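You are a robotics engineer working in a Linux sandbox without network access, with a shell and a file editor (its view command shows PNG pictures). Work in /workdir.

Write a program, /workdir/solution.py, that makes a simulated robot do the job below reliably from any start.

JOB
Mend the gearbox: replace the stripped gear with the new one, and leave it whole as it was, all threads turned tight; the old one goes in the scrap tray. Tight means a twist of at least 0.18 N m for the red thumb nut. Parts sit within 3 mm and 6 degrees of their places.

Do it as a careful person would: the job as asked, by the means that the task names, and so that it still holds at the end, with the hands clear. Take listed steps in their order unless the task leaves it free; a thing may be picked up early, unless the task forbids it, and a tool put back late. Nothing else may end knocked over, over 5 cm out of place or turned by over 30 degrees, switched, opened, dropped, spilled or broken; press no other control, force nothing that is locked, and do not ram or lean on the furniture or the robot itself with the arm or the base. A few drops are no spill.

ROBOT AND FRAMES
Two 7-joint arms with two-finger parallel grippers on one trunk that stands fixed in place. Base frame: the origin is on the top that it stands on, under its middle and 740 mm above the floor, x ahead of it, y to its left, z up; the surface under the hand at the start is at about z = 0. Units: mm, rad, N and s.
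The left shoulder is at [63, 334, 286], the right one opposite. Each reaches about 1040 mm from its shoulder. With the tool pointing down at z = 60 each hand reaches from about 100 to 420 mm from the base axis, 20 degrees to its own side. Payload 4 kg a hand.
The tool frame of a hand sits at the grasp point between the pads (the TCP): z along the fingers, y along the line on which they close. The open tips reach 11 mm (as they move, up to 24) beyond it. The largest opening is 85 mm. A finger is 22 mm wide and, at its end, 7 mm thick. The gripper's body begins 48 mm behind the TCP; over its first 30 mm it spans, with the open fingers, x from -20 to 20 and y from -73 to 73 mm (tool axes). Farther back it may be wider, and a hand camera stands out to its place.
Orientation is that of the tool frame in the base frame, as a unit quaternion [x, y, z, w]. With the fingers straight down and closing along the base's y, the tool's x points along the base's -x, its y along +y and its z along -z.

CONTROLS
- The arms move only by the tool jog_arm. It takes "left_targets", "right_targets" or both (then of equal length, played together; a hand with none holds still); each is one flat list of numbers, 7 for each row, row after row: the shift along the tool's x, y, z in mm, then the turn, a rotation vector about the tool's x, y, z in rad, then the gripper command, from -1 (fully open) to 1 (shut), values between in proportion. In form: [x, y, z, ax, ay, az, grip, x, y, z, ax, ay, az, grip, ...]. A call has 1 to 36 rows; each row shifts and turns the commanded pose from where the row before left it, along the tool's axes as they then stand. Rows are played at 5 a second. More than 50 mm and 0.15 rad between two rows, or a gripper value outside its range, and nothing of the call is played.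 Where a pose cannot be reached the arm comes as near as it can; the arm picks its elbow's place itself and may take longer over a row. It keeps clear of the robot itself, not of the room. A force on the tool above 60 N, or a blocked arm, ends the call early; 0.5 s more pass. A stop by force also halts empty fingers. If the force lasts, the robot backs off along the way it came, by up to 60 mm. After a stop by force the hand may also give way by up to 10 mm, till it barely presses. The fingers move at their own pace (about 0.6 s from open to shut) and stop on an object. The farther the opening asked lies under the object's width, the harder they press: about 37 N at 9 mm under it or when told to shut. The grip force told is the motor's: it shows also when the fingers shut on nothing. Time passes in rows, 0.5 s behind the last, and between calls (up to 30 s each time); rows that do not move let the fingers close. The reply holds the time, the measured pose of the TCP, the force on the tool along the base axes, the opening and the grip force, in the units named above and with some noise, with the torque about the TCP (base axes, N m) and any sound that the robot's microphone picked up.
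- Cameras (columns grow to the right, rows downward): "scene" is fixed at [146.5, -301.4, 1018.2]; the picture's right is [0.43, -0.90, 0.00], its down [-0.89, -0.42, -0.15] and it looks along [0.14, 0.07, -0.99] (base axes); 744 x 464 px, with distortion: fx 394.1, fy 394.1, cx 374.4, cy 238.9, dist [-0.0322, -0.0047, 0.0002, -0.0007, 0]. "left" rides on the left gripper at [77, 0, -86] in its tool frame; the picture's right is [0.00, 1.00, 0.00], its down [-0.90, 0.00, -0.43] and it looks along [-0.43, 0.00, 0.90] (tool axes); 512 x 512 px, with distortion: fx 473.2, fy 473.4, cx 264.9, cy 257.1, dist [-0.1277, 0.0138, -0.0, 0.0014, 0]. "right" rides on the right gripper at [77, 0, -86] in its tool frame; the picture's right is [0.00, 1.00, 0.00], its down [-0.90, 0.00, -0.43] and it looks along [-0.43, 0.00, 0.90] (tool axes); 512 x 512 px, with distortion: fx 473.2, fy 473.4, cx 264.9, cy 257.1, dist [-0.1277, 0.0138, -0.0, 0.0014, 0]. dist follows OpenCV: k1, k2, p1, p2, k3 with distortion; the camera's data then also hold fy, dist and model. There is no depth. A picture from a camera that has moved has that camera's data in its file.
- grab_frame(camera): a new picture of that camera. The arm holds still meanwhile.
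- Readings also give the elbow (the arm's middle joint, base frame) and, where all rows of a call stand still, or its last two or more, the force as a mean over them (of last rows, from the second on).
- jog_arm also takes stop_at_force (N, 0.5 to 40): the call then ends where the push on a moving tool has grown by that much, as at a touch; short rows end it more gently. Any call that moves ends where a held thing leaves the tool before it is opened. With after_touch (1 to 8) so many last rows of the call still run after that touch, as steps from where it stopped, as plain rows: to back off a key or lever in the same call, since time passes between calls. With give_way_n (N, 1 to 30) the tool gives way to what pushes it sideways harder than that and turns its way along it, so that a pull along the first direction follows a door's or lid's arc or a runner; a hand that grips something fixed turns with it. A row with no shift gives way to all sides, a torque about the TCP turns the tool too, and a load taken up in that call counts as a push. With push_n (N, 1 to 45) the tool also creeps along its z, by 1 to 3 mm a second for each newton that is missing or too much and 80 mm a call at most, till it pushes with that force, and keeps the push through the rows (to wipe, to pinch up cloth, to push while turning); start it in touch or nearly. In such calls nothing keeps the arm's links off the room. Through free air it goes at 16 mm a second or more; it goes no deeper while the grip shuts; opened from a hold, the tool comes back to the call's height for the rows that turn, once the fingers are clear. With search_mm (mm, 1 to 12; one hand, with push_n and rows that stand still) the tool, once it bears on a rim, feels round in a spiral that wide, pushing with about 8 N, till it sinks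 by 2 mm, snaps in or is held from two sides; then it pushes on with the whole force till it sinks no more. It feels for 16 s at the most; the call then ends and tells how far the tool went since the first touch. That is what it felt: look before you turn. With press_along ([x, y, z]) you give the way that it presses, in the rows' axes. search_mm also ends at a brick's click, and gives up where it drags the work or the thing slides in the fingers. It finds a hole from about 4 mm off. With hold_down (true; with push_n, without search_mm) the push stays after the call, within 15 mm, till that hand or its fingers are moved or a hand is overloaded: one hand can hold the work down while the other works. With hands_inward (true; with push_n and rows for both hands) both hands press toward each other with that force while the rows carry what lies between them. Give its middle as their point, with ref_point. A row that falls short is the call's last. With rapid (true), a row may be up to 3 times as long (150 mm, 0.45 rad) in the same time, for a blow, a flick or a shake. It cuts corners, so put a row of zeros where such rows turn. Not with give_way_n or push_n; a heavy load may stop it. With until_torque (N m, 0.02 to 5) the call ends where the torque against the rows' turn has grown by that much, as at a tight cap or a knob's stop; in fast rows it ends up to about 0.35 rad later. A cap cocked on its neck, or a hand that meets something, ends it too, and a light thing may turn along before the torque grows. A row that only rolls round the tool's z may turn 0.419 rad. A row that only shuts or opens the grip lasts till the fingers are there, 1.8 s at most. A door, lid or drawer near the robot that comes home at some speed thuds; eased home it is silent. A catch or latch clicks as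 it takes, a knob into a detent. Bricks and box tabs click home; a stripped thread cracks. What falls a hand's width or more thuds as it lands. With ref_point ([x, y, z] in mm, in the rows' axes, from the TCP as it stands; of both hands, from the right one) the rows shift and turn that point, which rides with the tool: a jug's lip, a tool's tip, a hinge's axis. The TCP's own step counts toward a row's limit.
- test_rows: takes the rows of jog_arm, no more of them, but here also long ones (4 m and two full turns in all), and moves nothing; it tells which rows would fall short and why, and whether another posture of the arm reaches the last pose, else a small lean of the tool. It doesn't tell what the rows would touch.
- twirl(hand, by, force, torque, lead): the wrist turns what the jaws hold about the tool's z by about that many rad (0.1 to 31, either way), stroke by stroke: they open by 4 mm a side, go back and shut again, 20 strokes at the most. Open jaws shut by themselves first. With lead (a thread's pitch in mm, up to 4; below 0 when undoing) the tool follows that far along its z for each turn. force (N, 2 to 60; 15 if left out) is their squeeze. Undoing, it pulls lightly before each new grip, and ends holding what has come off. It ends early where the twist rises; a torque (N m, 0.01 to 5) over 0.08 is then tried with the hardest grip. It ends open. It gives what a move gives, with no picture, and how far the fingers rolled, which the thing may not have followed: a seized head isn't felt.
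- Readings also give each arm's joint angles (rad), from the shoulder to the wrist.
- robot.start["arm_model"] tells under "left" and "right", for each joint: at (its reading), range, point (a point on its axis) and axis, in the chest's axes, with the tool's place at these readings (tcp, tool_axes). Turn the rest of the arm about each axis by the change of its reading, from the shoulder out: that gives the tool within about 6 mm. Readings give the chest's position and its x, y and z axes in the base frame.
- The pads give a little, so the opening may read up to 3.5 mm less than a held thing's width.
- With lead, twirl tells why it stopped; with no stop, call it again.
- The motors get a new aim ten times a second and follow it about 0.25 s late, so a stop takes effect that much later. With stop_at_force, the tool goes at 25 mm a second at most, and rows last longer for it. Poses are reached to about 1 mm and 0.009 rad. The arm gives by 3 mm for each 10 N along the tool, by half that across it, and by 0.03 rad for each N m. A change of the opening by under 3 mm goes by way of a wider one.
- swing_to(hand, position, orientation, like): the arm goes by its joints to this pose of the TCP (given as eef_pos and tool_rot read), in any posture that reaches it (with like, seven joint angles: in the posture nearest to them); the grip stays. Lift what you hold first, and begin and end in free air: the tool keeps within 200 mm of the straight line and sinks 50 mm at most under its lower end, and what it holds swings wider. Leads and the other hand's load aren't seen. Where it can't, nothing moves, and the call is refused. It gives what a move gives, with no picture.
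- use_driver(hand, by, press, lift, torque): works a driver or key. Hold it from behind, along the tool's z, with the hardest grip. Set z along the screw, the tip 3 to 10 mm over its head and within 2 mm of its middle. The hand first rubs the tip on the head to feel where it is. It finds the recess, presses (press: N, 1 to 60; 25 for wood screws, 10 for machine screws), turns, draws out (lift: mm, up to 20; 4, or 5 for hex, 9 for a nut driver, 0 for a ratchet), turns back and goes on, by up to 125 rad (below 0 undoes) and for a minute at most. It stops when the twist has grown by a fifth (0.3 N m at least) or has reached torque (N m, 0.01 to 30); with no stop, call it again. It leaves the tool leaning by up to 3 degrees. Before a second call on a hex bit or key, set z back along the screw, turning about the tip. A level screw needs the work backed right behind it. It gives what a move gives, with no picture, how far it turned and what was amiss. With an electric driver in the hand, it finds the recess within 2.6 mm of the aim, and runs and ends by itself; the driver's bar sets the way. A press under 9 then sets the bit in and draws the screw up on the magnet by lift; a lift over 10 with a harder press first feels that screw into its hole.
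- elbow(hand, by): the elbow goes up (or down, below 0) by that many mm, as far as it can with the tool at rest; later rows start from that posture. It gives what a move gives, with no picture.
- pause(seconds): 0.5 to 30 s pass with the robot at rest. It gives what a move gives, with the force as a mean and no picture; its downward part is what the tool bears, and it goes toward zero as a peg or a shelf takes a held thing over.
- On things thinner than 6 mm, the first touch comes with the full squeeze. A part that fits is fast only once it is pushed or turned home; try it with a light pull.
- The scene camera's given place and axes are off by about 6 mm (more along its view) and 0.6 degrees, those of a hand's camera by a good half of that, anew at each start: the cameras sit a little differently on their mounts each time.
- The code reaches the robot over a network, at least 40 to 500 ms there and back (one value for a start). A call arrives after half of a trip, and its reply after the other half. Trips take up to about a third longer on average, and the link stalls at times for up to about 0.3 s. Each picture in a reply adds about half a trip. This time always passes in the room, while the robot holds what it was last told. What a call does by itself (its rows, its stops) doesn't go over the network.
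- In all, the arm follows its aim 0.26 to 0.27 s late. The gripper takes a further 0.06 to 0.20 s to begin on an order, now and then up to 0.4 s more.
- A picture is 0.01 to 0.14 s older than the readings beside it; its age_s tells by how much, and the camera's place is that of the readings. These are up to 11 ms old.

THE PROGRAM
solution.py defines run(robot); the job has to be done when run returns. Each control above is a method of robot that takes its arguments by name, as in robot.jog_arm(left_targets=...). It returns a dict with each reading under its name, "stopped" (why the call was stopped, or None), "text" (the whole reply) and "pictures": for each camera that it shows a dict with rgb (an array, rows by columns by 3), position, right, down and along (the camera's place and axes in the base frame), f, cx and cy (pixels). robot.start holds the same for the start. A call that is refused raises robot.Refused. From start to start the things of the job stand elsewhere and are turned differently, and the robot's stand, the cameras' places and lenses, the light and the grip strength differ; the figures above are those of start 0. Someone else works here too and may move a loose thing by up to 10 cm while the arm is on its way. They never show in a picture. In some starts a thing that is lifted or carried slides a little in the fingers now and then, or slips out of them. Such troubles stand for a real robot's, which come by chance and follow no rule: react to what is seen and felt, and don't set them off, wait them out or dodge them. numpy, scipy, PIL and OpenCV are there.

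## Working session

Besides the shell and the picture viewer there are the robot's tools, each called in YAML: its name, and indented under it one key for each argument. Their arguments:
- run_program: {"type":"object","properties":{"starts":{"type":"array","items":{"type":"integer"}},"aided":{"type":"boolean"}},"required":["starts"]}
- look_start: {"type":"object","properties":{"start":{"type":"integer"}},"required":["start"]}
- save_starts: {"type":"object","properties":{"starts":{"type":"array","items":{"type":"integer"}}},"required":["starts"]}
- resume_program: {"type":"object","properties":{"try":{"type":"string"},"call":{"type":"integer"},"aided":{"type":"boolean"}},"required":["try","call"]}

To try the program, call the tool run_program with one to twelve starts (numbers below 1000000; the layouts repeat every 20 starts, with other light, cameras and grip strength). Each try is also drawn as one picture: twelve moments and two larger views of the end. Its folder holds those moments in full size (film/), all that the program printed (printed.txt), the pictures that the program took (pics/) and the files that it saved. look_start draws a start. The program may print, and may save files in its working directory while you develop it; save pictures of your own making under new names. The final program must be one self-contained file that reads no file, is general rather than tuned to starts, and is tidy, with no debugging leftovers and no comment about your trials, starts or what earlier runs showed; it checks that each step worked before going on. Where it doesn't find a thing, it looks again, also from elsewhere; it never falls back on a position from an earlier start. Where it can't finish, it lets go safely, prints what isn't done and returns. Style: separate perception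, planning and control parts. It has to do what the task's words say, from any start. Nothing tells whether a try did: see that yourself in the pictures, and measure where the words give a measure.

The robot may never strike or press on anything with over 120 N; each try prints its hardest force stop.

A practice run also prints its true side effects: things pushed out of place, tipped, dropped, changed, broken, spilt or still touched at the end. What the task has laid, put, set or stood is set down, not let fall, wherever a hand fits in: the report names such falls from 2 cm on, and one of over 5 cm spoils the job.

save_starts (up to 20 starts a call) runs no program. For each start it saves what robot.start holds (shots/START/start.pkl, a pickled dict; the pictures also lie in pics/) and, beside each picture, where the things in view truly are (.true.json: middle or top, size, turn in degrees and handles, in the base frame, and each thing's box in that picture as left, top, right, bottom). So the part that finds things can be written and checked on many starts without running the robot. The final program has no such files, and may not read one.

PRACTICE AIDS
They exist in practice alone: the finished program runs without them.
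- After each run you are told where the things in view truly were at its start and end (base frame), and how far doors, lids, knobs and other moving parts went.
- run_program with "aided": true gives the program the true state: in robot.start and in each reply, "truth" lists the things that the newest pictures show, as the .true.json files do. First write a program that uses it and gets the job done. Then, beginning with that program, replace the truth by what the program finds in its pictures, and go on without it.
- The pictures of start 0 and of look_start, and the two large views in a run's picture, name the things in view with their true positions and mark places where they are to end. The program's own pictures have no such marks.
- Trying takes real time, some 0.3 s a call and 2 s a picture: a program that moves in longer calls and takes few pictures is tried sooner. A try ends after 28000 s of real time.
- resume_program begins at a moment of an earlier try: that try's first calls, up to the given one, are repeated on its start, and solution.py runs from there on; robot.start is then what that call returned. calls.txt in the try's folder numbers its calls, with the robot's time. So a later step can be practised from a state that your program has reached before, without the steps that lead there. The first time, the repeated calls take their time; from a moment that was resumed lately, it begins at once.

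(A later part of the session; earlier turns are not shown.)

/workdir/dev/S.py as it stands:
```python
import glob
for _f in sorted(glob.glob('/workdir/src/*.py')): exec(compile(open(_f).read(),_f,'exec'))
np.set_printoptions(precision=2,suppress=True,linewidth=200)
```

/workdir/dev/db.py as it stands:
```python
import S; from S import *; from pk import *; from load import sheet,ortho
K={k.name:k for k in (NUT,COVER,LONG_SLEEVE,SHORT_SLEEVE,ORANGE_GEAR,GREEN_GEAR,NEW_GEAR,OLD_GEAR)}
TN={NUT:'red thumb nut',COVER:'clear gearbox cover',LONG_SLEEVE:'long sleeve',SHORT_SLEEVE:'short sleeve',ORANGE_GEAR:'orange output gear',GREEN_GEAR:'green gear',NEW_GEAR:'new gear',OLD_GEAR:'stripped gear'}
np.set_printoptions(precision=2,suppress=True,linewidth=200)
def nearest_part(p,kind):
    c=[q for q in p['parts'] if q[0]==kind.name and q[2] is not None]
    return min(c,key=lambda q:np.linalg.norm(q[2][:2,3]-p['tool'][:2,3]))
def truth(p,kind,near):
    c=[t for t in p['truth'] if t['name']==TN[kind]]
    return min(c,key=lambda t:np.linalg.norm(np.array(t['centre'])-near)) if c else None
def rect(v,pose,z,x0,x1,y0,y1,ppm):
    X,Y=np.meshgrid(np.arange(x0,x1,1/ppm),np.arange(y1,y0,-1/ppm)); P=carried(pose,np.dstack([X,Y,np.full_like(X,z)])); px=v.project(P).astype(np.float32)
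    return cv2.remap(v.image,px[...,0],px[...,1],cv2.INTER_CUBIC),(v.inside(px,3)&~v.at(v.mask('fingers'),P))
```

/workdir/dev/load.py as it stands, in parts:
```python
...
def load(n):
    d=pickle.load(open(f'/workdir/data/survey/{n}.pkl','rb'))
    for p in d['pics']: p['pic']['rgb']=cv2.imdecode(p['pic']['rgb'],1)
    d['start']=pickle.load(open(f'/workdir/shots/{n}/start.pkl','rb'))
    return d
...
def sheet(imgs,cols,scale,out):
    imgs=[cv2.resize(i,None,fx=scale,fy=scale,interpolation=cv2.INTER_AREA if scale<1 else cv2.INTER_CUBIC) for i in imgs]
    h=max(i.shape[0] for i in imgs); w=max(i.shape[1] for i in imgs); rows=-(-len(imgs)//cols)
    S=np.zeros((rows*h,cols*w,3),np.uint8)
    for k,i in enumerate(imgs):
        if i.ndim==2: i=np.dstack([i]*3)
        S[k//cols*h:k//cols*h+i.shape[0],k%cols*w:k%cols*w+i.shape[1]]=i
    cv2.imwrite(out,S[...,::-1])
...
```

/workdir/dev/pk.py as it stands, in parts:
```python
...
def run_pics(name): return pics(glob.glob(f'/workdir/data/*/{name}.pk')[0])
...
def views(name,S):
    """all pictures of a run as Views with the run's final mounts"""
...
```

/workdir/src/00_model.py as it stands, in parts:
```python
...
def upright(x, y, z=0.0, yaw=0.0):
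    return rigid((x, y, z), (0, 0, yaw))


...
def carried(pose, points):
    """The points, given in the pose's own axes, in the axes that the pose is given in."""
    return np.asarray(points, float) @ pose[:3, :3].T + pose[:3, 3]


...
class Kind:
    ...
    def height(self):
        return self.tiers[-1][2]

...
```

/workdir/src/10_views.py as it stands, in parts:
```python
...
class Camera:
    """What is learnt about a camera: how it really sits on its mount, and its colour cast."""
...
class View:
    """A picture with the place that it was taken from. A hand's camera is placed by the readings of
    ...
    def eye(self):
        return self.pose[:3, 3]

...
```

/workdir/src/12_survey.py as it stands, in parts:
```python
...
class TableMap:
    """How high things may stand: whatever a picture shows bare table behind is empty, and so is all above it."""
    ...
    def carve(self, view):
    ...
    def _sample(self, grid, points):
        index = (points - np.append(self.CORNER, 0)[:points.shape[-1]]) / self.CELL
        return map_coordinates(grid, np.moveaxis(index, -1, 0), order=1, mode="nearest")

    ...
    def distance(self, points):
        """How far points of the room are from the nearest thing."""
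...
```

```bash
cd /workdir; cat src/*.py > solution.py; cut -c1-150 runs/028_start0/printed.txt | head -75
```

```text
start [-0.51, 454.78, 343.6, -2.63, 0.0] swivel 0.26 elbow [214.8, -352.8, 674.9] q [-0.098, 0.372, 0.639, 1.339, -0.22, 1.499, -2.423] None
  up [-0.51, 454.74, 343.6, -2.63, 0.0] swivel 0.12 elbow [197.5, -376.0, 683.8] q [-0.298, 0.344, 0.325, 1.332, -0.108, 1.482, -2.525] None
home [-1.2, 400.0, 340.0, 0.0, 0.0] swivel 0.04 elbow [100.7, -411.2, 695.5] q [-1.061, 0.213, 0.183, 1.511, -0.042, 1.424, 0.045] None
  up [-1.2, 400.17, 339.7, -0.01, 0.0] swivel 0.03 elbow [99.3, -412.4, 695.2] q [-1.059, 0.215, 0.183, 1.511, -0.04, 1.424, 0.04] None
to [-1.2, 400.0, 340.0, 0.0, 0.0] swivel 0.02 elbow [98.3, -413.0, 696.9] q [-1.061, 0.208, 0.183, 1.517, -0.04, 1.417, 0.052] None
  up [-1.2, 399.99, 340.5, 0.01, 0.0] swivel 0.02 elbow [98.3, -413.0, 696.9] q [-1.061, 0.208, 0.183, 1.517, -0.04, 1.417, 0.052] None
roll [-1.2, 400.0, 340.0, 1.0, 0.0] swivel -0.01 elbow [89.0, -410.3, 696.1] q [-1.145, 0.209, 0.07, 1.515, -0.009, 1.414, 1.014] None
roll [-1.2, 400.0, 340.0, 2.0, 0.0] swivel -0.05 elbow [79.5, -416.6, 697.3] q [-1.279, 0.213, -0.099, 1.513, 0.024, 1.412, 1.977] None
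  up [-1.2, 399.34, 339.4, 2.0, 0.0] swivel -0.05 elbow [79.5, -416.6, 697.3] q [-1.279, 0.213, -0.098, 1.513, 0.024, 1.414, 1.976] None
roll [-1.2, 400.0, 340.0, 1.0, 0.0] swivel -0.01 elbow [91.6, -415.1, 694.6] q [-1.166, 0.215, 0.051, 1.506, -0.016, 1.424, 1.021] None
roll [-1.2, 400.0, 340.0, 0.0, 0.0] swivel 0.04 elbow [102.0, -411.1, 698.7] q [-1.049, 0.215, 0.199, 1.508, -0.045, 1.428, 0.054] None
roll [-1.2, 400.0, 340.0, -1.0, 0.0] swivel 0.06 elbow [107.7, -409.0, 700.0] q [-0.97, 0.213, 0.3, 1.515, -0.065, 1.424, -0.925] None
roll [-1.2, 400.0, 340.0, -2.0, 0.0] swivel 0.10 elbow [116.2, -405.5, 695.2] q [-0.85, 0.222, 0.457, 1.517, -0.099, 1.428, -1.885] None
roll [-1.2, 400.0, 340.0, 0.0, 0.0] swivel 0.05 elbow [102.5, -408.1, 693.7] q [-1.04, 0.213, 0.213, 1.511, -0.049, 1.422, 0.063] None
  up [-1.2, 400.73, 340.7, 0.0, 0.0] swivel 0.05 elbow [102.5, -408.1, 693.7] q [-1.038, 0.213, 0.213, 1.511, -0.049, 1.422, 0.059] None
to [-1.2, 300.0, 200.0, 0.0, 0.0] swivel 0.01 elbow [82.4, -379.7, 703.8] q [-1.011, 0.122, 0.213, 2.117, -0.028, 0.908, 0.035] None
  up [-1.2, 299.64, 199.5, -0.0, 0.0] swivel 0.02 elbow [84.4, -376.9, 703.0] q [-1.011, 0.124, 0.213, 2.115, -0.028, 0.909, 0.035] None
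roll [-1.2, 300.0, 200.0, 1.0, 0.0] swivel -0.00 elbow [77.4, -376.4, 703.9] q [-1.089, 0.117, 0.129, 2.117, -0.021, 0.906, 1.035] None
roll [-1.2, 300.0, 200.0, 2.0, 0.0] swivel -0.02 elbow [72.8, -378.9, 702.5] q [-1.251, 0.12, -0.049, 2.114, 0.002, 0.902, 2.005] None
  up [-1.2, 299.29, 200.5, 2.0, 0.0] swivel -0.02 elbow [71.9, -380.2, 702.6] q [-1.251, 0.12, -0.047, 2.114, 0.002, 0.904, 2.002] None
roll [-1.2, 300.0, 200.0, 1.0, 0.0] swivel -0.01 elbow [77.4, -382.6, 701.9] q [-1.141, 0.126, 0.073, 2.108, -0.012, 0.911, 1.025] None
roll [-1.2, 300.0, 200.0, 0.0, 0.0] swivel 0.01 elbow [84.1, -380.1, 705.0] q [-1.033, 0.127, 0.192, 2.11, -0.033, 0.915, 0.047] None
roll [-1.2, 300.0, 200.0, -1.0, 0.0] swivel 0.03 elbow [87.4, -378.8, 702.2] q [-0.925, 0.126, 0.314, 2.115, -0.051, 0.913, -0.927] None
roll [-1.2, 300.0, 200.0, -2.0, 0.0] swivel 0.04 elbow [90.2, -375.2, 700.8] q [-0.883, 0.124, 0.361, 2.117, -0.054, 0.911, -1.922] None
roll [-1.2, 300.0, 200.0, 0.0, 0.0] swivel 0.02 elbow [83.6, -377.4, 703.4] q [-1.035, 0.126, 0.19, 2.112, -0.026, 0.911, 0.042] None
  up [-1.2, 300.42, 199.5, 0.0, 0.0] swivel 0.02 elbow [83.6, -377.4, 703.4] q [-1.033, 0.126, 0.19, 2.112, -0.026, 0.911, 0.038] None
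to [-1.2, 550.0, 200.0, 0.0, 0.0] swivel 0.08 elbow [168.1, -561.3, 621.5] q [-1.112, 0.654, 0.159, 1.283, -0.099, 1.216, 0.073] None
  up [-1.2, 549.19, 199.0, -0.0, 0.0] swivel 0.08 elbow [169.6, -562.1, 622.2] q [-1.11, 0.651, 0.159, 1.29, -0.099, 1.21, 0.073] None
roll [-1.2, 550.0, 200.0, 1.0, 0.0] swivel -0.07 elbow [139.8, -575.0, 619.6] q [-1.246, 0.656, -0.079, 1.271, 0.051, 1.215, 0.969] None
roll [-1.2, 550.0, 200.0, 2.0, 0.0] swivel -0.23 elbow [107.0, -585.7, 616.3] q [-1.372, 0.677, -0.314, 1.264, 0.206, 1.23, 1.855] None
  up [-1.2, 550.41, 201.5, 2.0, 0.0] swivel -0.08 elbow [136.0, -575.3, 621.1] q [-1.255, 0.656, -0.093, 1.271, 0.059, 1.215, 1.958] None
roll [-1.2, 550.0, 200.0, 1.0, 0.0] swivel 0.08 elbow [167.4, -561.9, 619.3] q [-1.124, 0.653, 0.148, 1.281, -0.098, 1.216, 1.073] None
roll [-1.2, 550.0, 200.0, 0.0, 0.0] swivel 0.22 elbow [198.6, -555.6, 616.3] q [-0.995, 0.665, 0.386, 1.29, -0.255, 1.232, 0.194] None
roll [-1.2, 550.0, 200.0, -1.0, 0.0] swivel 0.41 elbow [234.7, -542.8, 605.8] q [-0.859, 0.707, 0.653, 1.297, -0.429, 1.276, -0.681] None
roll [-1.2, 550.0, 200.0, -2.0, 0.0] swivel 0.59 elbow [268.4, -535.9, 586.2] q [-0.754, 0.764, 0.881, 1.304, -0.585, 1.335, -1.571] None
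roll [-1.2, 550.0, 200.0, 0.0, 0.0] swivel 0.24 elbow [200.1, -553.0, 614.2] q [-0.995, 0.667, 0.387, 1.286, -0.257, 1.236, 0.195] None
  up [-1.2, 549.99, 199.9, 0.0, 0.0] swivel 0.06 elbow [164.6, -561.5, 622.0] q [-1.122, 0.653, 0.154, 1.281, -0.103, 1.216, 0.08] None
az [-0.7, 450.0, 250.0, 0.0, 0.0] swivel -0.02 elbow [175.7, -432.9, 677.1] q [-0.698, 0.382, 0.005, 1.567, 0.0, 1.196, 0.003] None
az [-1.5, 450.0, 250.0, 0.0, 0.0] swivel 0.11 elbow [97.9, -486.6, 675.7] q [-1.3, 0.387, 0.3, 1.571, -0.124, 1.203, 0.122] None
  up [-1.5, 450.11, 251.0, 0.01, 0.0] swivel 0.11 elbow [97.9, -486.6, 675.7] q [-1.297, 0.387, 0.3, 1.573, -0.12, 1.201, 0.12] None
roll [-1.2, 450.0, 200.0, 0.0, 0.0] swivel 0.07 elbow [140.6, -489.1, 669.7] q [-1.072, 0.436, 0.192, 1.655, -0.091, 1.059, 0.089] None
  up [-1.2, 451.14, 201.9, 0.0, 0.0] swivel 0.07 elbow [142.2, -490.3, 666.6] q [-1.07, 0.438, 0.192, 1.655, -0.089, 1.059, 0.089] None
lean [-1.2, 450.0, 200.0, 0.0, 0.45] swivel 0.03 elbow [100.7, -411.9, 697.9] q [-1.052, 0.216, 0.171, 2.135, -0.122, 0.347, 0.117] None
lean [-1.2, 450.0, 200.0, 0.0, 0.9] swivel -1.01 elbow [-118.0, -593.3, 562.5] q [-2.129, 0.871, -1.513, 2.527, 2.178, 1.129, -1.984] None
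  up [-1.19, 451.0, 198.4, -0.0, 0.9] swivel -0.99 elbow [-116.0, -592.0, 565.0] q [-2.128, 0.869, -1.513, 2.527, 2.176, 1.131, -1.984] None
lean [-1.2, 450.0, 200.0, 0.0, 0.45] swivel -0.97 elbow [-115.2, -570.2, 585.0] q [-2.168, 0.792, -1.567, 2.093, 1.306, 1.002, -1.19] None
lean [-1.2, 450.0, 200.0, 0.0, 0.0] swivel -1.07 elbow [-66.2, -638.3, 545.4] q [-1.93, 0.929, -1.457, 1.627, 0.929, 1.45, -0.815] None
lean [-1.2, 450.0, 200.0, 0.0, -0.45] swivel -1.09 elbow [16.4, -697.3, 489.7] q [-1.665, 1.075, -1.239, 1.136, 0.731, 1.888, -0.602] None
  up [-1.2, 451.05, 199.8, -0.0, -0.45] swivel -0.14 elbow [139.5, -611.7, 587.4] q [-1.269, 0.775, -0.138, 1.159, 0.073, 1.667, -0.061] None
lean [-1.2, 450.0, 200.0, 0.0, 0.0] swivel -0.09 elbow [102.0, -503.1, 668.0] q [-1.311, 0.442, -0.154, 1.66, 0.077, 1.045, -0.065] None
  up [-1.2, 449.04, 200.3, 0.0, 0.0] swivel -0.09 elbow [102.0, -503.1, 668.0] q [-1.311, 0.442, -0.154, 1.66, 0.077, 1.045, -0.065] None
roll [-1.2, 450.0, 200.0, 0.8, 0.0] swivel -0.19 elbow [80.0, -516.2, 662.6] q [-1.426, 0.464, -0.325, 1.649, 0.162, 1.054, 0.648] None
  up [-1.2, 450.33, 199.2, 0.79, 0.0] swivel -0.19 elbow [80.0, -516.2, 662.6] q [-1.428, 0.464, -0.326, 1.651, 0.161, 1.054, 0.648] None
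lean [-1.2, 450.0, 200.0, 0.8, 0.45] swivel -0.24 elbow [4.1, -473.8, 678.8] q [-1.899, 0.38, -0.571, 1.951, -0.278, 0.632, 1.196] None
lean [-1.2, 450.0, 200.0, 0.8, 0.9] swivel -0.71 elbow [-175.7, -491.0, 597.2] q [-2.506, 0.754, -1.121, 2.175, -0.646, 0.281, 1.843] None
  up [-1.2, 450.66, 199.3, 0.8, 0.9] swivel -0.21 elbow [-34.3, -491.1, 663.5] q [-2.046, 0.471, -0.384, 2.189, -1.293, 0.721, 2.429] None
lean [-1.2, 450.0, 200.0, 0.8, 0.45] swivel 0.02 elbow [79.6, -458.5, 687.5] q [-1.382, 0.314, 0.112, 1.974, -0.663, 0.747, 1.555] None
lean [-1.2, 450.0, 200.0, 0.8, 0.0] swivel 0.11 elbow [150.3, -481.4, 667.4] q [-1.007, 0.436, 0.286, 1.672, -0.138, 1.051, 0.937] None
lean [-1.2, 450.0, 200.0, 0.8, -0.45] swivel 0.24 elbow [243.6, -530.9, 603.2] q [-0.813, 0.703, 0.384, 1.323, 0.061, 1.491, 0.738] None
  up [-1.2, 449.87, 201.2, 0.8, -0.45] swivel 0.06 elbow [209.9, -552.0, 613.9] q [-0.956, 0.686, 0.126, 1.319, 0.197, 1.503, 0.618] None
lean [-1.2, 450.0, 200.0, 0.8, 0.0] swivel 0.00 elbow [124.2, -493.7, 665.8] q [-1.183, 0.435, 0.037, 1.662, -0.026, 1.047, 0.833] None
  up [-1.2, 449.57, 200.3, 0.8, 0.0] swivel 0.00 elbow [124.2, -493.7, 665.8] q [-1.183, 0.435, 0.037, 1.66, -0.026, 1.047, 0.833] None
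roll [-1.2, 450.0, 200.0, 1.57, 0.0] swivel -0.08 elbow [103.4, -502.8, 668.6] q [-1.295, 0.44, -0.136, 1.663, 0.072, 1.037, 1.513] None
  up [-1.2, 449.65, 199.6, 1.57, 0.0] swivel -0.08 elbow [103.4, -502.8, 668.6] q [-1.295, 0.44, -0.134, 1.663, 0.07, 1.037, 1.51] None
lean [-1.2, 450.0, 200.0, 1.57, 0.45] swivel -0.17 elbow [32.3, -544.0, 646.4] q [-1.679, 0.541, -0.283, 1.628, -0.328, 1.121, 1.957] None
lean [-1.2, 450.0, 200.0, 1.57, 0.9] swivel -0.33 elbow [-55.4, -598.7, 587.0] q [-1.951, 0.771, -0.424, 1.573, -0.553, 1.286, 2.234] None
  up [-1.2, 449.84, 199.7, 1.57, 0.9] swivel -0.23 elbow [-31.3, -600.4, 598.5] q [-1.878, 0.749, -0.3, 1.576, -0.623, 1.325, 2.293] None
lean [-1.2, 450.0, 200.0, 1.57, 0.45] swivel -0.12 elbow [45.5, -539.9, 652.1] q [-1.616, 0.527, -0.183, 1.634, -0.382, 1.133, 2.005] None
lean [-1.2, 450.0, 200.0, 1.57, 0.0] swivel -0.04 elbow [116.3, -500.8, 666.5] q [-1.223, 0.44, -0.031, 1.653, 0.019, 1.054, 1.548] None
lean [-1.2, 450.0, 200.0, 1.57, -0.45] swivel 0.04 elbow [196.3, -489.8, 649.5] q [-0.84, 0.517, 0.113, 1.635, 0.415, 1.152, 1.105] None
  up [-1.2, 450.86, 200.2, 1.57, -0.45] swivel 0.04 elbow [196.3, -489.8, 649.5] q [-0.84, 0.518, 0.113, 1.635, 0.415, 1.152, 1.105] None
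lean [-1.2, 450.0, 200.0, 1.57, 0.0] swivel -0.05 elbow [113.3, -502.7, 667.1] q [-1.227, 0.44, -0.033, 1.656, 0.016, 1.047, 1.56] None
  up [-1.2, 449.98, 199.6, 1.57, 0.0] swivel -0.03 elbow [116.0, -499.0, 666.1] q [-1.225, 0.44, -0.033, 1.656, 0.016, 1.047, 1.56] None
roll [-1.2, 450.0, 200.0, 2.3, 0.0] swivel -0.12 elbow [94.9, -507.3, 666.5] q [-1.342, 0.447, -0.202, 1.656, 0.101, 1.047, 2.208] None
  up [-1.2, 449.6, 200.2, 2.3, 0.0] swivel -0.11 elbow [96.4, -504.9, 666.3] q [-1.342, 0.447, -0.202, 1.656, 0.101, 1.047, 2.208] None
```

```bash
cd /workdir; grep -v test_rows data/r027/027_start47.txt | cut -c1-230 | grep -E "reply.*(force|stops)|INJECT|turn_over|find result" | head -24; echo; grep -v test_rows data/r027/027_start42.txt | cut -c1-230 | grep -E "reply.*(force|stops|leant)|INJECT|turn_over|find result" | head -24
```

```text
 675.8 #364 INJECT short sleeve row 3 of 8 at [312.7  19.9  97.3] in box [28.  97.7 97.3]
 742.4 #411       find result TRUE [367.0, 44.0, 7.0] y12.0 t90 mine [366.9  43.8   7.5] t90
 742.4 #411   turn_over short sleeve<lost pose[365.4  50.9   7.5] y-69.0 t89.9> RAISED Retry('no hand can take hold of the fallen short sleeve')
 781.8 #439       find result TRUE [367.0, 44.0, 7.0] y12.0 t90 mine [366.9  43.7   7.5] t90
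 781.8 #439   turn_over short sleeve<lost pose[368.4  36.7   7.5] y110.9 t90.0> RAISED Retry('no hand can take hold of the fallen short sleeve')
1332.8 #798       find result TRUE [363.0, 42.0, 7.0] y26.0 t90 mine [215.1  42.1  59.2] t0
1954.1 #1199       find result TRUE [356.0, 39.0, 7.0] y30.0 t90 mine [215.1  42.1  59.2] t0
2025.4 #1245       find result TRUE [356.0, 39.0, 7.0] y30.0 t90 mine [356.4  38.9   7.5] t90
2025.4 #1245   turn_over short sleeve<lost pose[352.8  45.1   7.5] y-60.0 t90.0> RAISED Retry('no hand can take hold of the fallen short sleeve')
2280.7 #1417    reply [224.  307.7 199.3] F [-0.6 -0.1 -1.2] w 85.4 stops so far: 1, the hardest at 60 N | stopped in row 13 (right hand): the force on the tool passed its limit at 60 N (the readings are from after the stop)
2280.7 #1417       find result TRUE [354.0, 38.0, 7.0] y21.0 t90 mine [356.4  38.9   7.5] t90
2579.0 #1614    reply [-104.3 -146.8  310.7] F [ 0.4 -0.4  0.4] w 85.2 left hand out of reach, approached as far as the arm can: row 9 (row 9: the arm would meet the robot's body; short by 6.0 mm and 0.0 rad) | stops so far: 1, th
2581.4 #1616       find result  mine [356.4  38.9   7.5] t90
3080.5 #1924       find result  mine [215.1  42.1  59.2] t0

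 563.0 #314 INJECT cover row 12 of 16 at [ 416.4 -280.1  100.7] in box [328.1 201.4 100.7]
 628.4 #365       find result TRUE [402.0, -247.0, 15.0] y-83.0 t0 mine [ 400.6 -235.    14.5] t0
 682.4 #407 INJECT short sleeve row 3 of 14 at [255.4  36.7 111.1] in box [ 11.3  40.4 111.1]
 796.5 #482       find result TRUE [414.0, 130.0, 7.0] y-176.0 t90 mine [413.9 129.8   7.4] t90
 796.5 #482   turn_over short sleeve<lost pose[413.7 137.    7.4] y-104.1 t90.0> RAISED Retry('no hand can take hold of the fallen short sleeve')
 859.3 #523       find result TRUE [414.0, 130.0, 7.0] y-176.0 t90 mine [414.1 129.6   7.3] t90
 859.3 #523   turn_over short sleeve<lost pose[414.5 122.4   7.3] y76.7 t90.0> RAISED Retry('no hand can take hold of the fallen short sleeve')
1381.7 #878       find result TRUE [414.0, 130.0, 7.0] y-176.0 t90 mine [215.   42.2  59.2] t0
1784.1 #1167    reply [-174.6 -362.2  311.7] F [-0.7 -0.4  0.1] w 85.4 the left forearm leant on something, up to 12 N
1958.7 #1282       find result TRUE [414.0, 130.0, 7.0] y-176.0 t90 mine [215.   42.2  59.2] t0
2073.2 #1359       find result TRUE [414.0, 130.0, 7.0] y-176.0 t90 mine [414.  129.7   7.4] t90
2073.2 #1359   turn_over short sleeve<lost pose[413.4 137.    7.4] y-72.5 t90.0> RAISED Retry('no hand can take hold of the fallen short sleeve')
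2109.9 #1385       find result TRUE [414.0, 130.0, 7.0] y-176.0 t90 mine [414.  129.6   7.5] t90
2109.9 #1385   turn_over short sleeve<lost pose[414.6 122.4   7.5] y107.3 t90.0> RAISED Retry('no hand can take hold of the fallen short sleeve')
2631.4 #1752       find result TRUE [414.0, 130.0, 7.0] y-176.0 t90 mine [215.   42.2  59.2] t0
3213.6 #2159       find result TRUE [414.0, 130.0, 7.0] y-176.0 t90 mine [215.   42.2  59.2] t0
```

View /workdir/data/r027/027_start47.png

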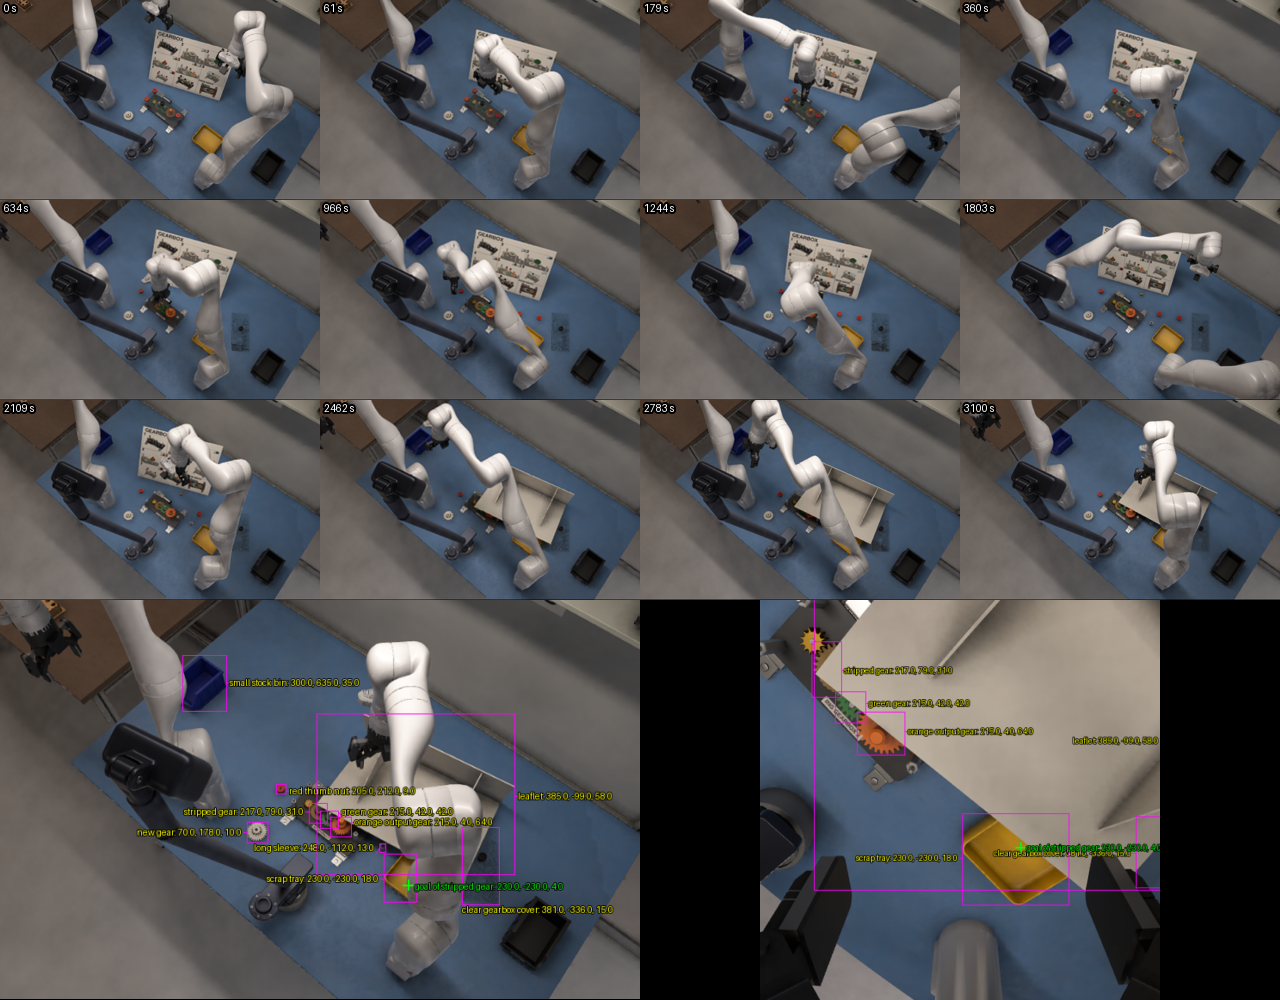

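```bash
cd /workdir/dev; cat > p3.py <<'E'
from db import *
import sys
P=views(sys.argv[1],S); m=TableMap(); ims=[]; marks=[float(x) for x in sys.argv[2:]]
def draw():
    k=4; im=cv2.resize(cv2.applyColorMap((m.height/288*255).astype(np.uint8),cv2.COLORMAP_JET),None,fx=k,fy=k,interpolation=0)
    return np.ascontiguousarray(im[::-1,::-1,::-1][60:500,250:-250])
for p in P:
    if marks and p['t']>marks[0]: ims.append(draw()); marks.pop(0)
    if not marks: break
    if p['cam']=='scene' or 'survey' in p['tag'] or 'find' in p['tag']:
        before=m.height.copy(); m.carve(p['view']); d=((before-m.height)>40)&(before>0)&(m.cells[...,0]>380)&(m.cells[...,0]<600)&(np.abs(m.cells[...,1])<190)
        if d.sum()>8 and p['t']>230: print(p['n'],p['t'],p['cam'],p['tag'][-30:],d.sum(),p['view'].eye)
    p['view']=None
sheet(ims,2,1,'/tmp/map.png')
E
python3 p3.py 027_start47 230 800 1400 2280
```

```text
98 999.6 right short sleeve/find:short sleeve 27 [534.   157.4  404.68]
113 1105.5 left short sleeve/find:short sleeve 16 [592.04 278.16 380.89]
114 1110.2 left short sleeve/find:short sleeve 114 [567.67  15.73 415.85]
115 1119.7 left short sleeve/find:short sleeve 27 [ 419.01 -230.37  358.79]
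122 1180.3 left short sleeve/find:short sleeve 9 [ 458.25 -178.51  291.74]
183 1611.1 right short sleeve/find:short sleeve 56 [532.3  158.99 404.96]
200 1729.4 left short sleeve/find:short sleeve 86 [567.    15.65 418.79]
201 1737.9 left short sleeve/find:short sleeve 28 [ 417.71 -231.53  361.54]
208 1802.5 left short sleeve/find:short sleeve 31 [ 459.55 -178.49  291.98]
```

View /tmp/map.png

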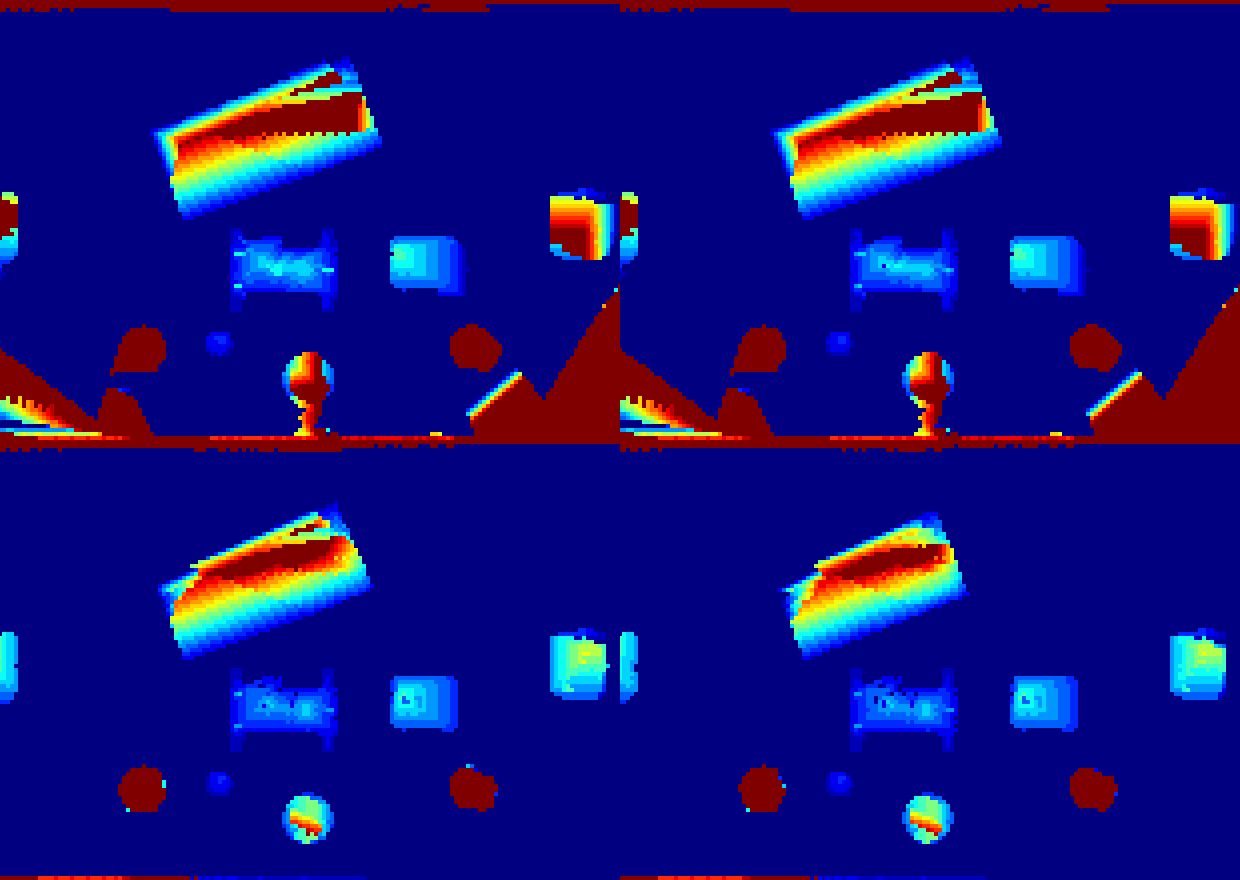

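```bash
cd /workdir/dev; python3 - <<'E'
import json,glob
for n in (0,1,7,13):
    f=glob.glob(f'/workdir/shots/{n}/**/*scene*.true.json',recursive=True)[0]
    d=json.load(open(f)); L=d if isinstance(d,list) else d.get('things',d)
    for t in L:
        if 'leaflet' in t['name'] or 'bin' in t['name']: print(n,t)
E
cat > p4.py <<'E'
from db import *
P=views('027_start47',S)
sheet([P[i]['view'].rgb for i in (98,113,114,115,122,200)],3,0.8,'/tmp/l.png')
E
python3 p4.py
```

```text
0 {'name': 'leaflet', 'centre': [603.0, 1.0, 133.0], 'size': [420.0, 193.0, 265.0], 'yaw': -40.0, 'tilt': 0, 'foot_top_z': [0.0, 265.0], 'box': [237, -8, 430, 168]}
0 {'name': 'small stock bin', 'centre': [732.0, -520.0, 35.0], 'size': [100.0, 140.0, 70.0], 'yaw': -45.0, 'tilt': 0, 'foot_top_z': [0.0, 70.0], 'box': [511, 102, 572, 168]}
1 {'name': 'leaflet', 'centre': [584.0, -142.0, 133.0], 'size': [420.0, 193.0, 265.0], 'yaw': -71.0, 'tilt': 0, 'foot_top_z': [0.0, 265.0], 'box': [170, -5, 411, 184]}
1 {'name': 'small stock bin', 'centre': [300.0, -835.0, 35.0], 'size': [100.0, 140.0, 70.0], 'yaw': -90.0, 'tilt': 0, 'foot_top_z': [0.0, 70.0], 'box': [606, 185, 679, 259]}
7 {'name': 'leaflet', 'centre': [475.0, 82.0, 133.0], 'size': [420.0, 193.0, 265.0], 'yaw': -70.0, 'tilt': 0, 'foot_top_z': [0.0, 265.0], 'box': [151, 34, 415, 230]}
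13 {'name': 'leaflet', 'centre': [492.0, 232.0, 133.0], 'size': [420.0, 193.0, 265.0], 'yaw': -99.0, 'tilt': 0, 'foot_top_z': [0.0, 265.0], 'box': [147, 60, 366, 247]}
13 {'name': 'small stock bin', 'centre': [300.0, 735.0, 35.0], 'size': [100.0, 140.0, 70.0], 'yaw': -90.0, 'tilt': 0, 'foot_top_z': [0.0, 70.0], 'box': [82, 325, 169, 415]}
```

View /tmp/l.png

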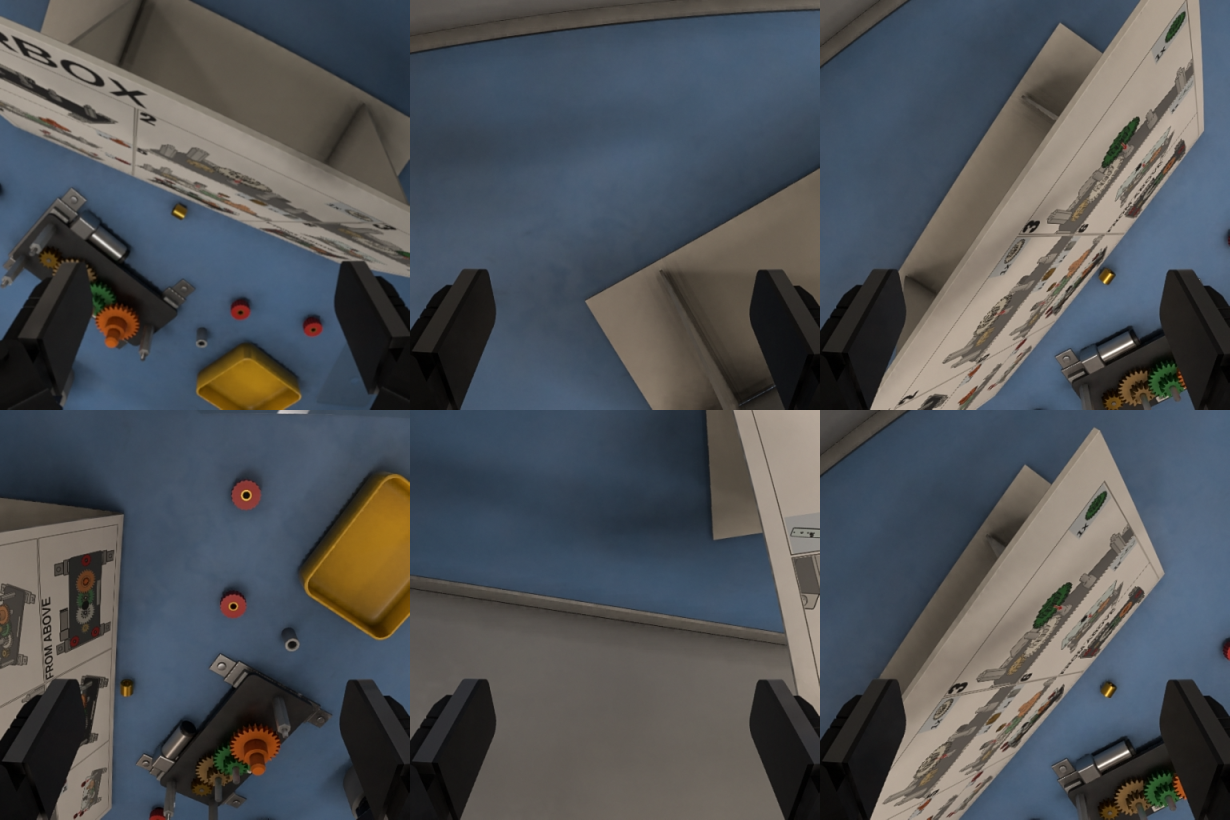

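```bash
cd /workdir/dev; cat > p5.py <<'E'
from db import *
import sys,glob,os
def board(t):
    L=upright(*t['centre'][:2],0,np.radians(t['yaw'])); s=np.linspace(0,1,14)[:,None]; x=np.linspace(-210,210,43)[None]
    return carried(L,np.stack(np.broadcast_arrays(x,-96+TOPY*s,265*s),-1))
TOPY=float(sys.argv[1])
for f in sorted(glob.glob('/workdir/data/r026/*.pk'))+sorted(glob.glob('/workdir/data/r027/*.pk'))[:6]:
    name=os.path.basename(f)[:-3]; P=[]
    import pickle
    fh=open(f,'rb')
    while True:
        p=pickle.load(fh)
        if 'survey' not in p['tag']: break
        P.append(p)
    cams={k:Camera() for k in ('scene','left','right')}
    for q in P+[p]:
        if q['mount'] is not None and not np.allclose(q['mount'],np.eye(4)): cams[q['cam']].mount=q['mount']; cams[q['cam']].calibrated=True
        if q['on_tool'] is not None: cams[q['cam']].on_tool=q['on_tool']
    m=TableMap(); t=[t for q in P for t in q['truth'] if t['name']=='leaflet'][0]
    for q in P:
        pic=dict(q['pic']); pic['rgb']=rgb(q); m.carve(View(pic,cams[q['cam']],q['tool'],q['width']))
    B=board(t); d=m.distance(B); i=np.unravel_index(d.argmax(),d.shape)
    L=upright(*t['centre'][:2],0,np.radians(t['yaw'])); ys=np.arange(-130,131,20)
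    prof=m._sample(m.height,carried(L,np.stack([0*ys,ys,0*ys],-1))[:,:2])
    print(name,'undercut %.0f at'%d.max(),i,'profile',prof.round().astype(int))
E
python3 p5.py 125
```

```text
026_start20 undercut 14 at (np.int64(0), np.int64(3)) profile [  0   0  76 288 288 288 288 288 288 288 288 288 288 288]
026_start21 undercut 11 at (np.int64(0), np.int64(0)) profile [  0   0 267 288 288 288 288 288 288 288 288 288 288 288]
026_start23 undercut 7 at (np.int64(13), np.int64(42)) profile [  0   0 205 288 288 288 288 288 288 288 288 288 288 288]
026_start24 undercut 6 at (np.int64(11), np.int64(42)) profile [  0   0  69 164 288 288 288 288 288 288 288 288 256   0]
026_start25 undercut 16 at (np.int64(13), np.int64(0)) profile [  0   0 261 288 288 288 288 288 288 288 288 288 288 288]
026_start26 undercut 10 at (np.int64(13), np.int64(0)) profile [  0   0  55 141 288 288 288 288 288 288 288 288 288 288]
026_start28 undercut 13 at (np.int64(13), np.int64(0)) profile [  0   0 124 288 288 288 288 288 288 288 288 288 288 288]
026_start29 undercut 7 at (np.int64(13), np.int64(42)) profile [  0   0  61 153 210 288 288 288 288 288 288 288 288 288]
026_start30 undercut 19 at (np.int64(13), np.int64(0)) profile [  0   0  34  80 107 146 283 288 288 288 193 164   0   0]
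026_start31 undercut 16 at (np.int64(13), np.int64(0)) profile [  0   0  31  86 126 177 254 288 288 288 275 195   0   0]
026_start33 undercut 17 at (np.int64(13), np.int64(0)) profile [  0   0 288 288 288 288 288 288 288 288 288 288 288 288]
026_start36 undercut 13 at (np.int64(13), np.int64(0)) profile [  0   0 198 288 288 288 288 288 288 288 288 288 288 288]
027_start40 undercut 5 at (np.int64(0), np.int64(28)) profile [  0   0 288 288 288 288 288 288 288 288 288 288 288 288]
027_start41 undercut 6 at (np.int64(13), np.int64(0)) profile [  0   0 288 288 288 288 288 288 288 288 288 288 288 288]
027_start42 undercut 6 at (np.int64(13), np.int64(42)) profile [  0   0  66 288 288 288 288 288 288 288 288 288 288 288]
027_start44 undercut 8 at (np.int64(11), np.int64(0)) profile [  0   0  84 174 260 288 288 288 288 288 288 288 288 288]
027_start45 undercut 18 at (np.int64(13), np.int64(0)) profile [  0   0 246 288 288 288 288 288 288 288 288 288 288 288]
027_start46 undercut 10 at (np.int64(12), np.int64(0)) profile [  0   0  60 170 288 288 288 288 288 288 288 288 288 288]
```

```bash
cd /workdir/dev; cat > a1.py <<'E'
from db import *
import pickle,glob,os
"""collect groups of close views of fallen parts"""
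out=[]
for f in sorted(glob.glob('/workdir/data/r02[3-7]/*.pk')+glob.glob('/workdir/data/drops/*.pk')):
    name=os.path.basename(f)[:-3]; P=run_pics(name); groups=[]; prev=None
    for p in P:
        if p['tag'].endswith('close_views') and 'find:' in p['tag']:
            kind=p['tag'].split('find:')[1].split('/')[0]
            if prev is None or prev['n']!=p['n']-1 or len(groups[-1][1])>=5: groups.append((kind,[]))
            groups[-1][1].append(p); prev=p
    seen=[]
    for kind,G in groups:
        T=[t for p in G for t in p['truth'] if t['name']==TN[K[kind]]]
        eye=np.mean([p['tool'][:2,3] for p in G],0)
        T=[t for t in T if np.linalg.norm(np.array(t['centre'][:2])-eye)<60]
        if not T: continue
        t=min(T,key=lambda t:np.linalg.norm(np.array(t['centre'][:2])-eye))
        if any(k==kind and np.allclose(c,t['centre'],atol=2) for k,c in seen): continue
        seen.append((kind,t['centre'])); out.append(dict(run=name,kind=kind,truth=t,pics=G)); print(len(out)-1,name,kind,t['centre'],t['yaw'],t['tilt'],len(G),'on_tool' in G[0])
pickle.dump(out,open('/workdir/data/fallen.pkl','wb'))
E
python3 a1.py
```

```text
0 023_start15 thumb nut [343.0, -41.0, 13.0] 143.0 90 5 False
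1 024_start0 long sleeve [479.0, -97.0, 13.0] -49.0 0 4 False
2 024_start13 thumb nut [215.0, 56.0, 81.0] -90.0 0 5 False
3 024_start13 thumb nut [345.0, -112.0, 9.0] 103.0 0 5 False
4 024_start15 long sleeve [320.0, -213.0, 13.0] -91.0 0 5 False
5 024_start15 orange gear [429.0, -43.0, 21.0] -98.0 0 5 False
6 024_start15 thumb nut [311.0, 37.0, 9.0] -175.0 0 5 False
7 024_start7 new gear [57.0, 180.0, 10.0] -120.0 0 5 False
8 024_start7 cover [452.0, -280.0, 15.0] -170.0 0 5 False
9 025_start13 orange gear [324.0, -89.0, 17.0] -98.0 123 5 False
10 025_start13 orange gear [266.0, -183.0, 21.0] 110.0 0 5 False
11 025_start16 thumb nut [249.0, 304.0, 9.0] -32.0 0 5 False
12 026_start23 thumb nut [372.0, -90.0, 9.0] 114.0 180 5 True
13 026_start23 thumb nut [225.0, -63.0, 9.0] 117.0 180 5 True
14 026_start23 thumb nut [296.0, -62.0, 9.0] 102.0 180 5 True
15 026_start23 thumb nut [295.0, -65.0, 9.0] 127.0 180 5 True
16 026_start23 thumb nut [293.0, -62.0, 9.0] 135.0 180 5 True
17 026_start25 orange gear [379.0, 23.0, 26.0] -54.0 0 5 True
18 026_start28 cover [215.0, -302.0, 82.0] -90.0 0 5 True
19 026_start28 stripped gear [379.0, -321.0, 10.0] -171.0 0 3 True
20 026_start28 cover [478.0, 85.0, 15.0] 148.0 0 5 True
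21 026_start28 cover [427.0, 104.0, 15.0] 145.0 0 5 True
22 026_start30 long sleeve [199.0, -65.0, 13.0] -89.0 0 5 True
23 026_start33 green gear [463.0, -79.0, 10.0] -133.0 0 5 True
24 026_start33 orange gear [184.0, -216.0, 21.0] -122.0 0 5 True
25 026_start33 cover [498.0, -250.0, 15.0] 35.0 0 5 True
26 027_start40 thumb nut [165.0, -37.0, 9.0] -66.0 180 5 True
27 027_start40 thumb nut [231.0, -2.0, 9.0] -46.0 180 5 True
28 027_start40 thumb nut [204.0, 31.0, 13.0] 159.0 90 5 True
29 027_start40 thumb nut [196.0, 34.0, 13.0] -40.0 90 5 True
30 027_start40 thumb nut [327.0, -58.0, 9.0] 46.0 0 5 True
31 027_start40 cover [297.0, -14.0, 18.0] -9.0 4 5 True
32 027_start40 long sleeve [299.0, -76.0, 7.0] 166.0 90 5 True
33 027_start41 long sleeve [215.0, -102.0, 7.0] 178.0 90 5 True
34 027_start41 long sleeve [265.0, -31.0, 7.0] 154.0 90 5 True
35 027_start41 long sleeve [390.0, -304.0, 7.0] 95.0 90 5 True
36 027_start41 long sleeve [394.0, -306.0, 13.0] 105.0 180 5 True
37 027_start41 short sleeve [379.0, -133.0, 7.0] -80.0 0 5 True
38 027_start41 stripped gear [383.0, -193.0, 10.0] -44.0 0 5 True
39 027_start41 new gear [248.0, 7.0, 10.0] 173.0 0 5 True
40 027_start41 green gear [198.0, -98.0, 10.0] -91.0 0 5 True
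41 027_start41 orange gear [321.0, -133.0, 23.0] -91.0 3 5 True
42 027_start41 short sleeve [359.0, -155.0, 7.0] -69.0 0 5 True
43 027_start41 cover [342.0, 120.0, 15.0] 169.0 0 5 True
44 027_start41 thumb nut [223.0, -64.0, 9.0] 40.0 0 5 True
45 027_start42 cover [402.0, -247.0, 15.0] -83.0 0 5 True
46 027_start42 short sleeve [414.0, 130.0, 7.0] -176.0 90 3 True
47 027_start44 cover [333.0, -223.0, 26.0] -99.0 16 5 True
48 027_start44 cover [477.0, 9.0, 15.0] 170.0 0 5 True
49 027_start44 stripped gear [284.0, -180.0, 16.0] -74.0 14 5 True
50 027_start44 thumb nut [278.0, -185.0, 11.0] 177.0 51 5 True
51 027_start44 thumb nut [308.0, -97.0, 9.0] 16.0 0 5 True
52 027_start44 thumb nut [381.0, -71.0, 9.0] 133.0 0 5 True
53 027_start45 thumb nut [201.0, -122.0, 9.0] 93.0 0 5 True
54 027_start45 thumb nut [207.0, -36.0, 9.0] 81.0 180 5 True
55 027_start45 thumb nut [297.0, -64.0, 13.0] 139.0 90 5 True
56 027_start45 thumb nut [191.0, -213.0, 81.0] -87.0 0 5 True
57 027_start45 orange gear [412.0, 41.0, 21.0] -60.0 0 5 True
58 027_start45 green gear [497.0, 178.0, 10.0] -69.0 180 5 True
59 027_start45 green gear [418.0, 167.0, 10.0] 172.0 0 5 True
60 027_start45 stripped gear [344.0, -174.0, 29.0] -121.0 50 5 True
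61 027_start45 green gear [337.0, -197.0, 15.0] 67.0 153 5 True
62 027_start45 green gear [367.0, -282.0, 26.0] -146.0 90 5 True
63 027_start45 green gear [369.0, -277.0, 10.0] -135.0 0 5 True
64 027_start45 long sleeve [359.0, -190.0, 13.0] -27.0 0 5 True
65 027_start45 cover [252.0, -49.0, 33.0] -153.0 0 5 True
66 027_start46 cover [31.0, -176.0, 15.0] -34.0 0 5 True
67 027_start46 long sleeve [310.0, -173.0, 31.0] -37.0 0 5 True
68 027_start46 short sleeve [414.0, -142.0, 7.0] 97.0 90 5 True
69 027_start46 short sleeve [199.0, -304.0, 7.0] 84.0 0 5 True
70 027_start46 orange gear [243.0, 151.0, 21.0] -52.0 0 5 True
71 027_start46 stripped gear [335.0, -263.0, 24.0] -133.0 38 5 True
72 027_start47 short sleeve [367.0, 44.0, 7.0] 12.0 90 5 True
73 027_start47 short sleeve [363.0, 42.0, 7.0] 26.0 90 5 True
74 027_start47 short sleeve [356.0, 39.0, 7.0] 30.0 90 5 True
75 027_start49 thumb nut [328.0, -17.0, 9.0] -17.0 180 5 True
76 027_start49 thumb nut [337.0, 12.0, 9.0] -19.0 180 5 True
77 027_start49 thumb nut [296.0, -136.0, 9.0] -117.0 180 5 True
78 027_start49 thumb nut [296.0, -136.0, 13.0] -97.0 90 5 True
79 027_start49 cover [247.0, -298.0, 15.0] -80.0 0 4 True
80 027_start49 long sleeve [337.0, -155.0, 13.0] -143.0 0 5 True
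81 027_start49 orange gear [242.0, -17.0, 53.0] -109.0 61 1 True
82 027_start52 thumb nut [344.0, -112.0, 9.0] -38.0 0 5 True
83 027_start52 cover [440.0, -226.0, 15.0] -76.0 0 5 True
84 027_start52 long sleeve [364.0, 244.0, 7.0] 5.0 90 5 True
85 027_start54 thumb nut [236.0, -43.0, 9.0] 131.0 0 5 True
86 027_start54 short sleeve [345.0, -207.0, 7.0] -55.0 0 5 True
87 027_start54 new gear [213.0, -96.0, 10.0] -35.0 0 5 True
88 027_start54 green gear [466.0, -4.0, 15.0] -57.0 0 5 True
89 027_start54 orange gear [360.0, -343.0, 21.0] 54.0 0 5 True
90 027_start54 long sleeve [267.0, -138.0, 13.0] -66.0 0 5 True
91 027_start57 thumb nut [251.0, 93.0, 81.0] 61.0 0 5 True
92 027_start57 thumb nut [337.0, 80.0, 13.0] -158.0 90 5 True
93 027_start57 thumb nut [249.0, -112.0, 13.0] -14.0 90 5 True
94 027_start57 short sleeve [390.0, -33.0, 7.0] 171.0 90 3 True
95 027_start57 short sleeve [232.0, -114.0, 7.0] 88.0 90 4 True
96 027_start57 short sleeve [381.0, -52.0, 7.0] 43.0 90 4 True
97 027_start57 short sleeve [245.0, -110.0, 7.0] -69.0 180 4 True
98 027_start57 orange gear [429.0, -20.0, 21.0] -76.0 0 5 True
99 027_start57 orange gear [351.0, 40.0, 16.0] -55.0 123 3 True
100 027_start57 orange gear [425.0, 432.0, 21.0] -77.0 0 5 True
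101 027_start57 long sleeve [246.0, 285.0, 13.0] 112.0 180 3 True
102 027_start59 thumb nut [135.0, -82.0, 9.0] 133.0 0 5 True
103 027_start59 stripped gear [271.0, -99.0, 10.0] -114.0 0 5 True
104 027_start59 green gear [314.0, -98.0, 10.0] -120.0 0 5 True
105 027_start59 orange gear [393.0, -326.0, 21.0] -160.0 0 5 True
106 027_start59 orange gear [366.0, -221.0, 21.0] -146.0 0 5 True
107 027_start59 long sleeve [327.0, 15.0, 7.0] -129.0 90 5 True
```

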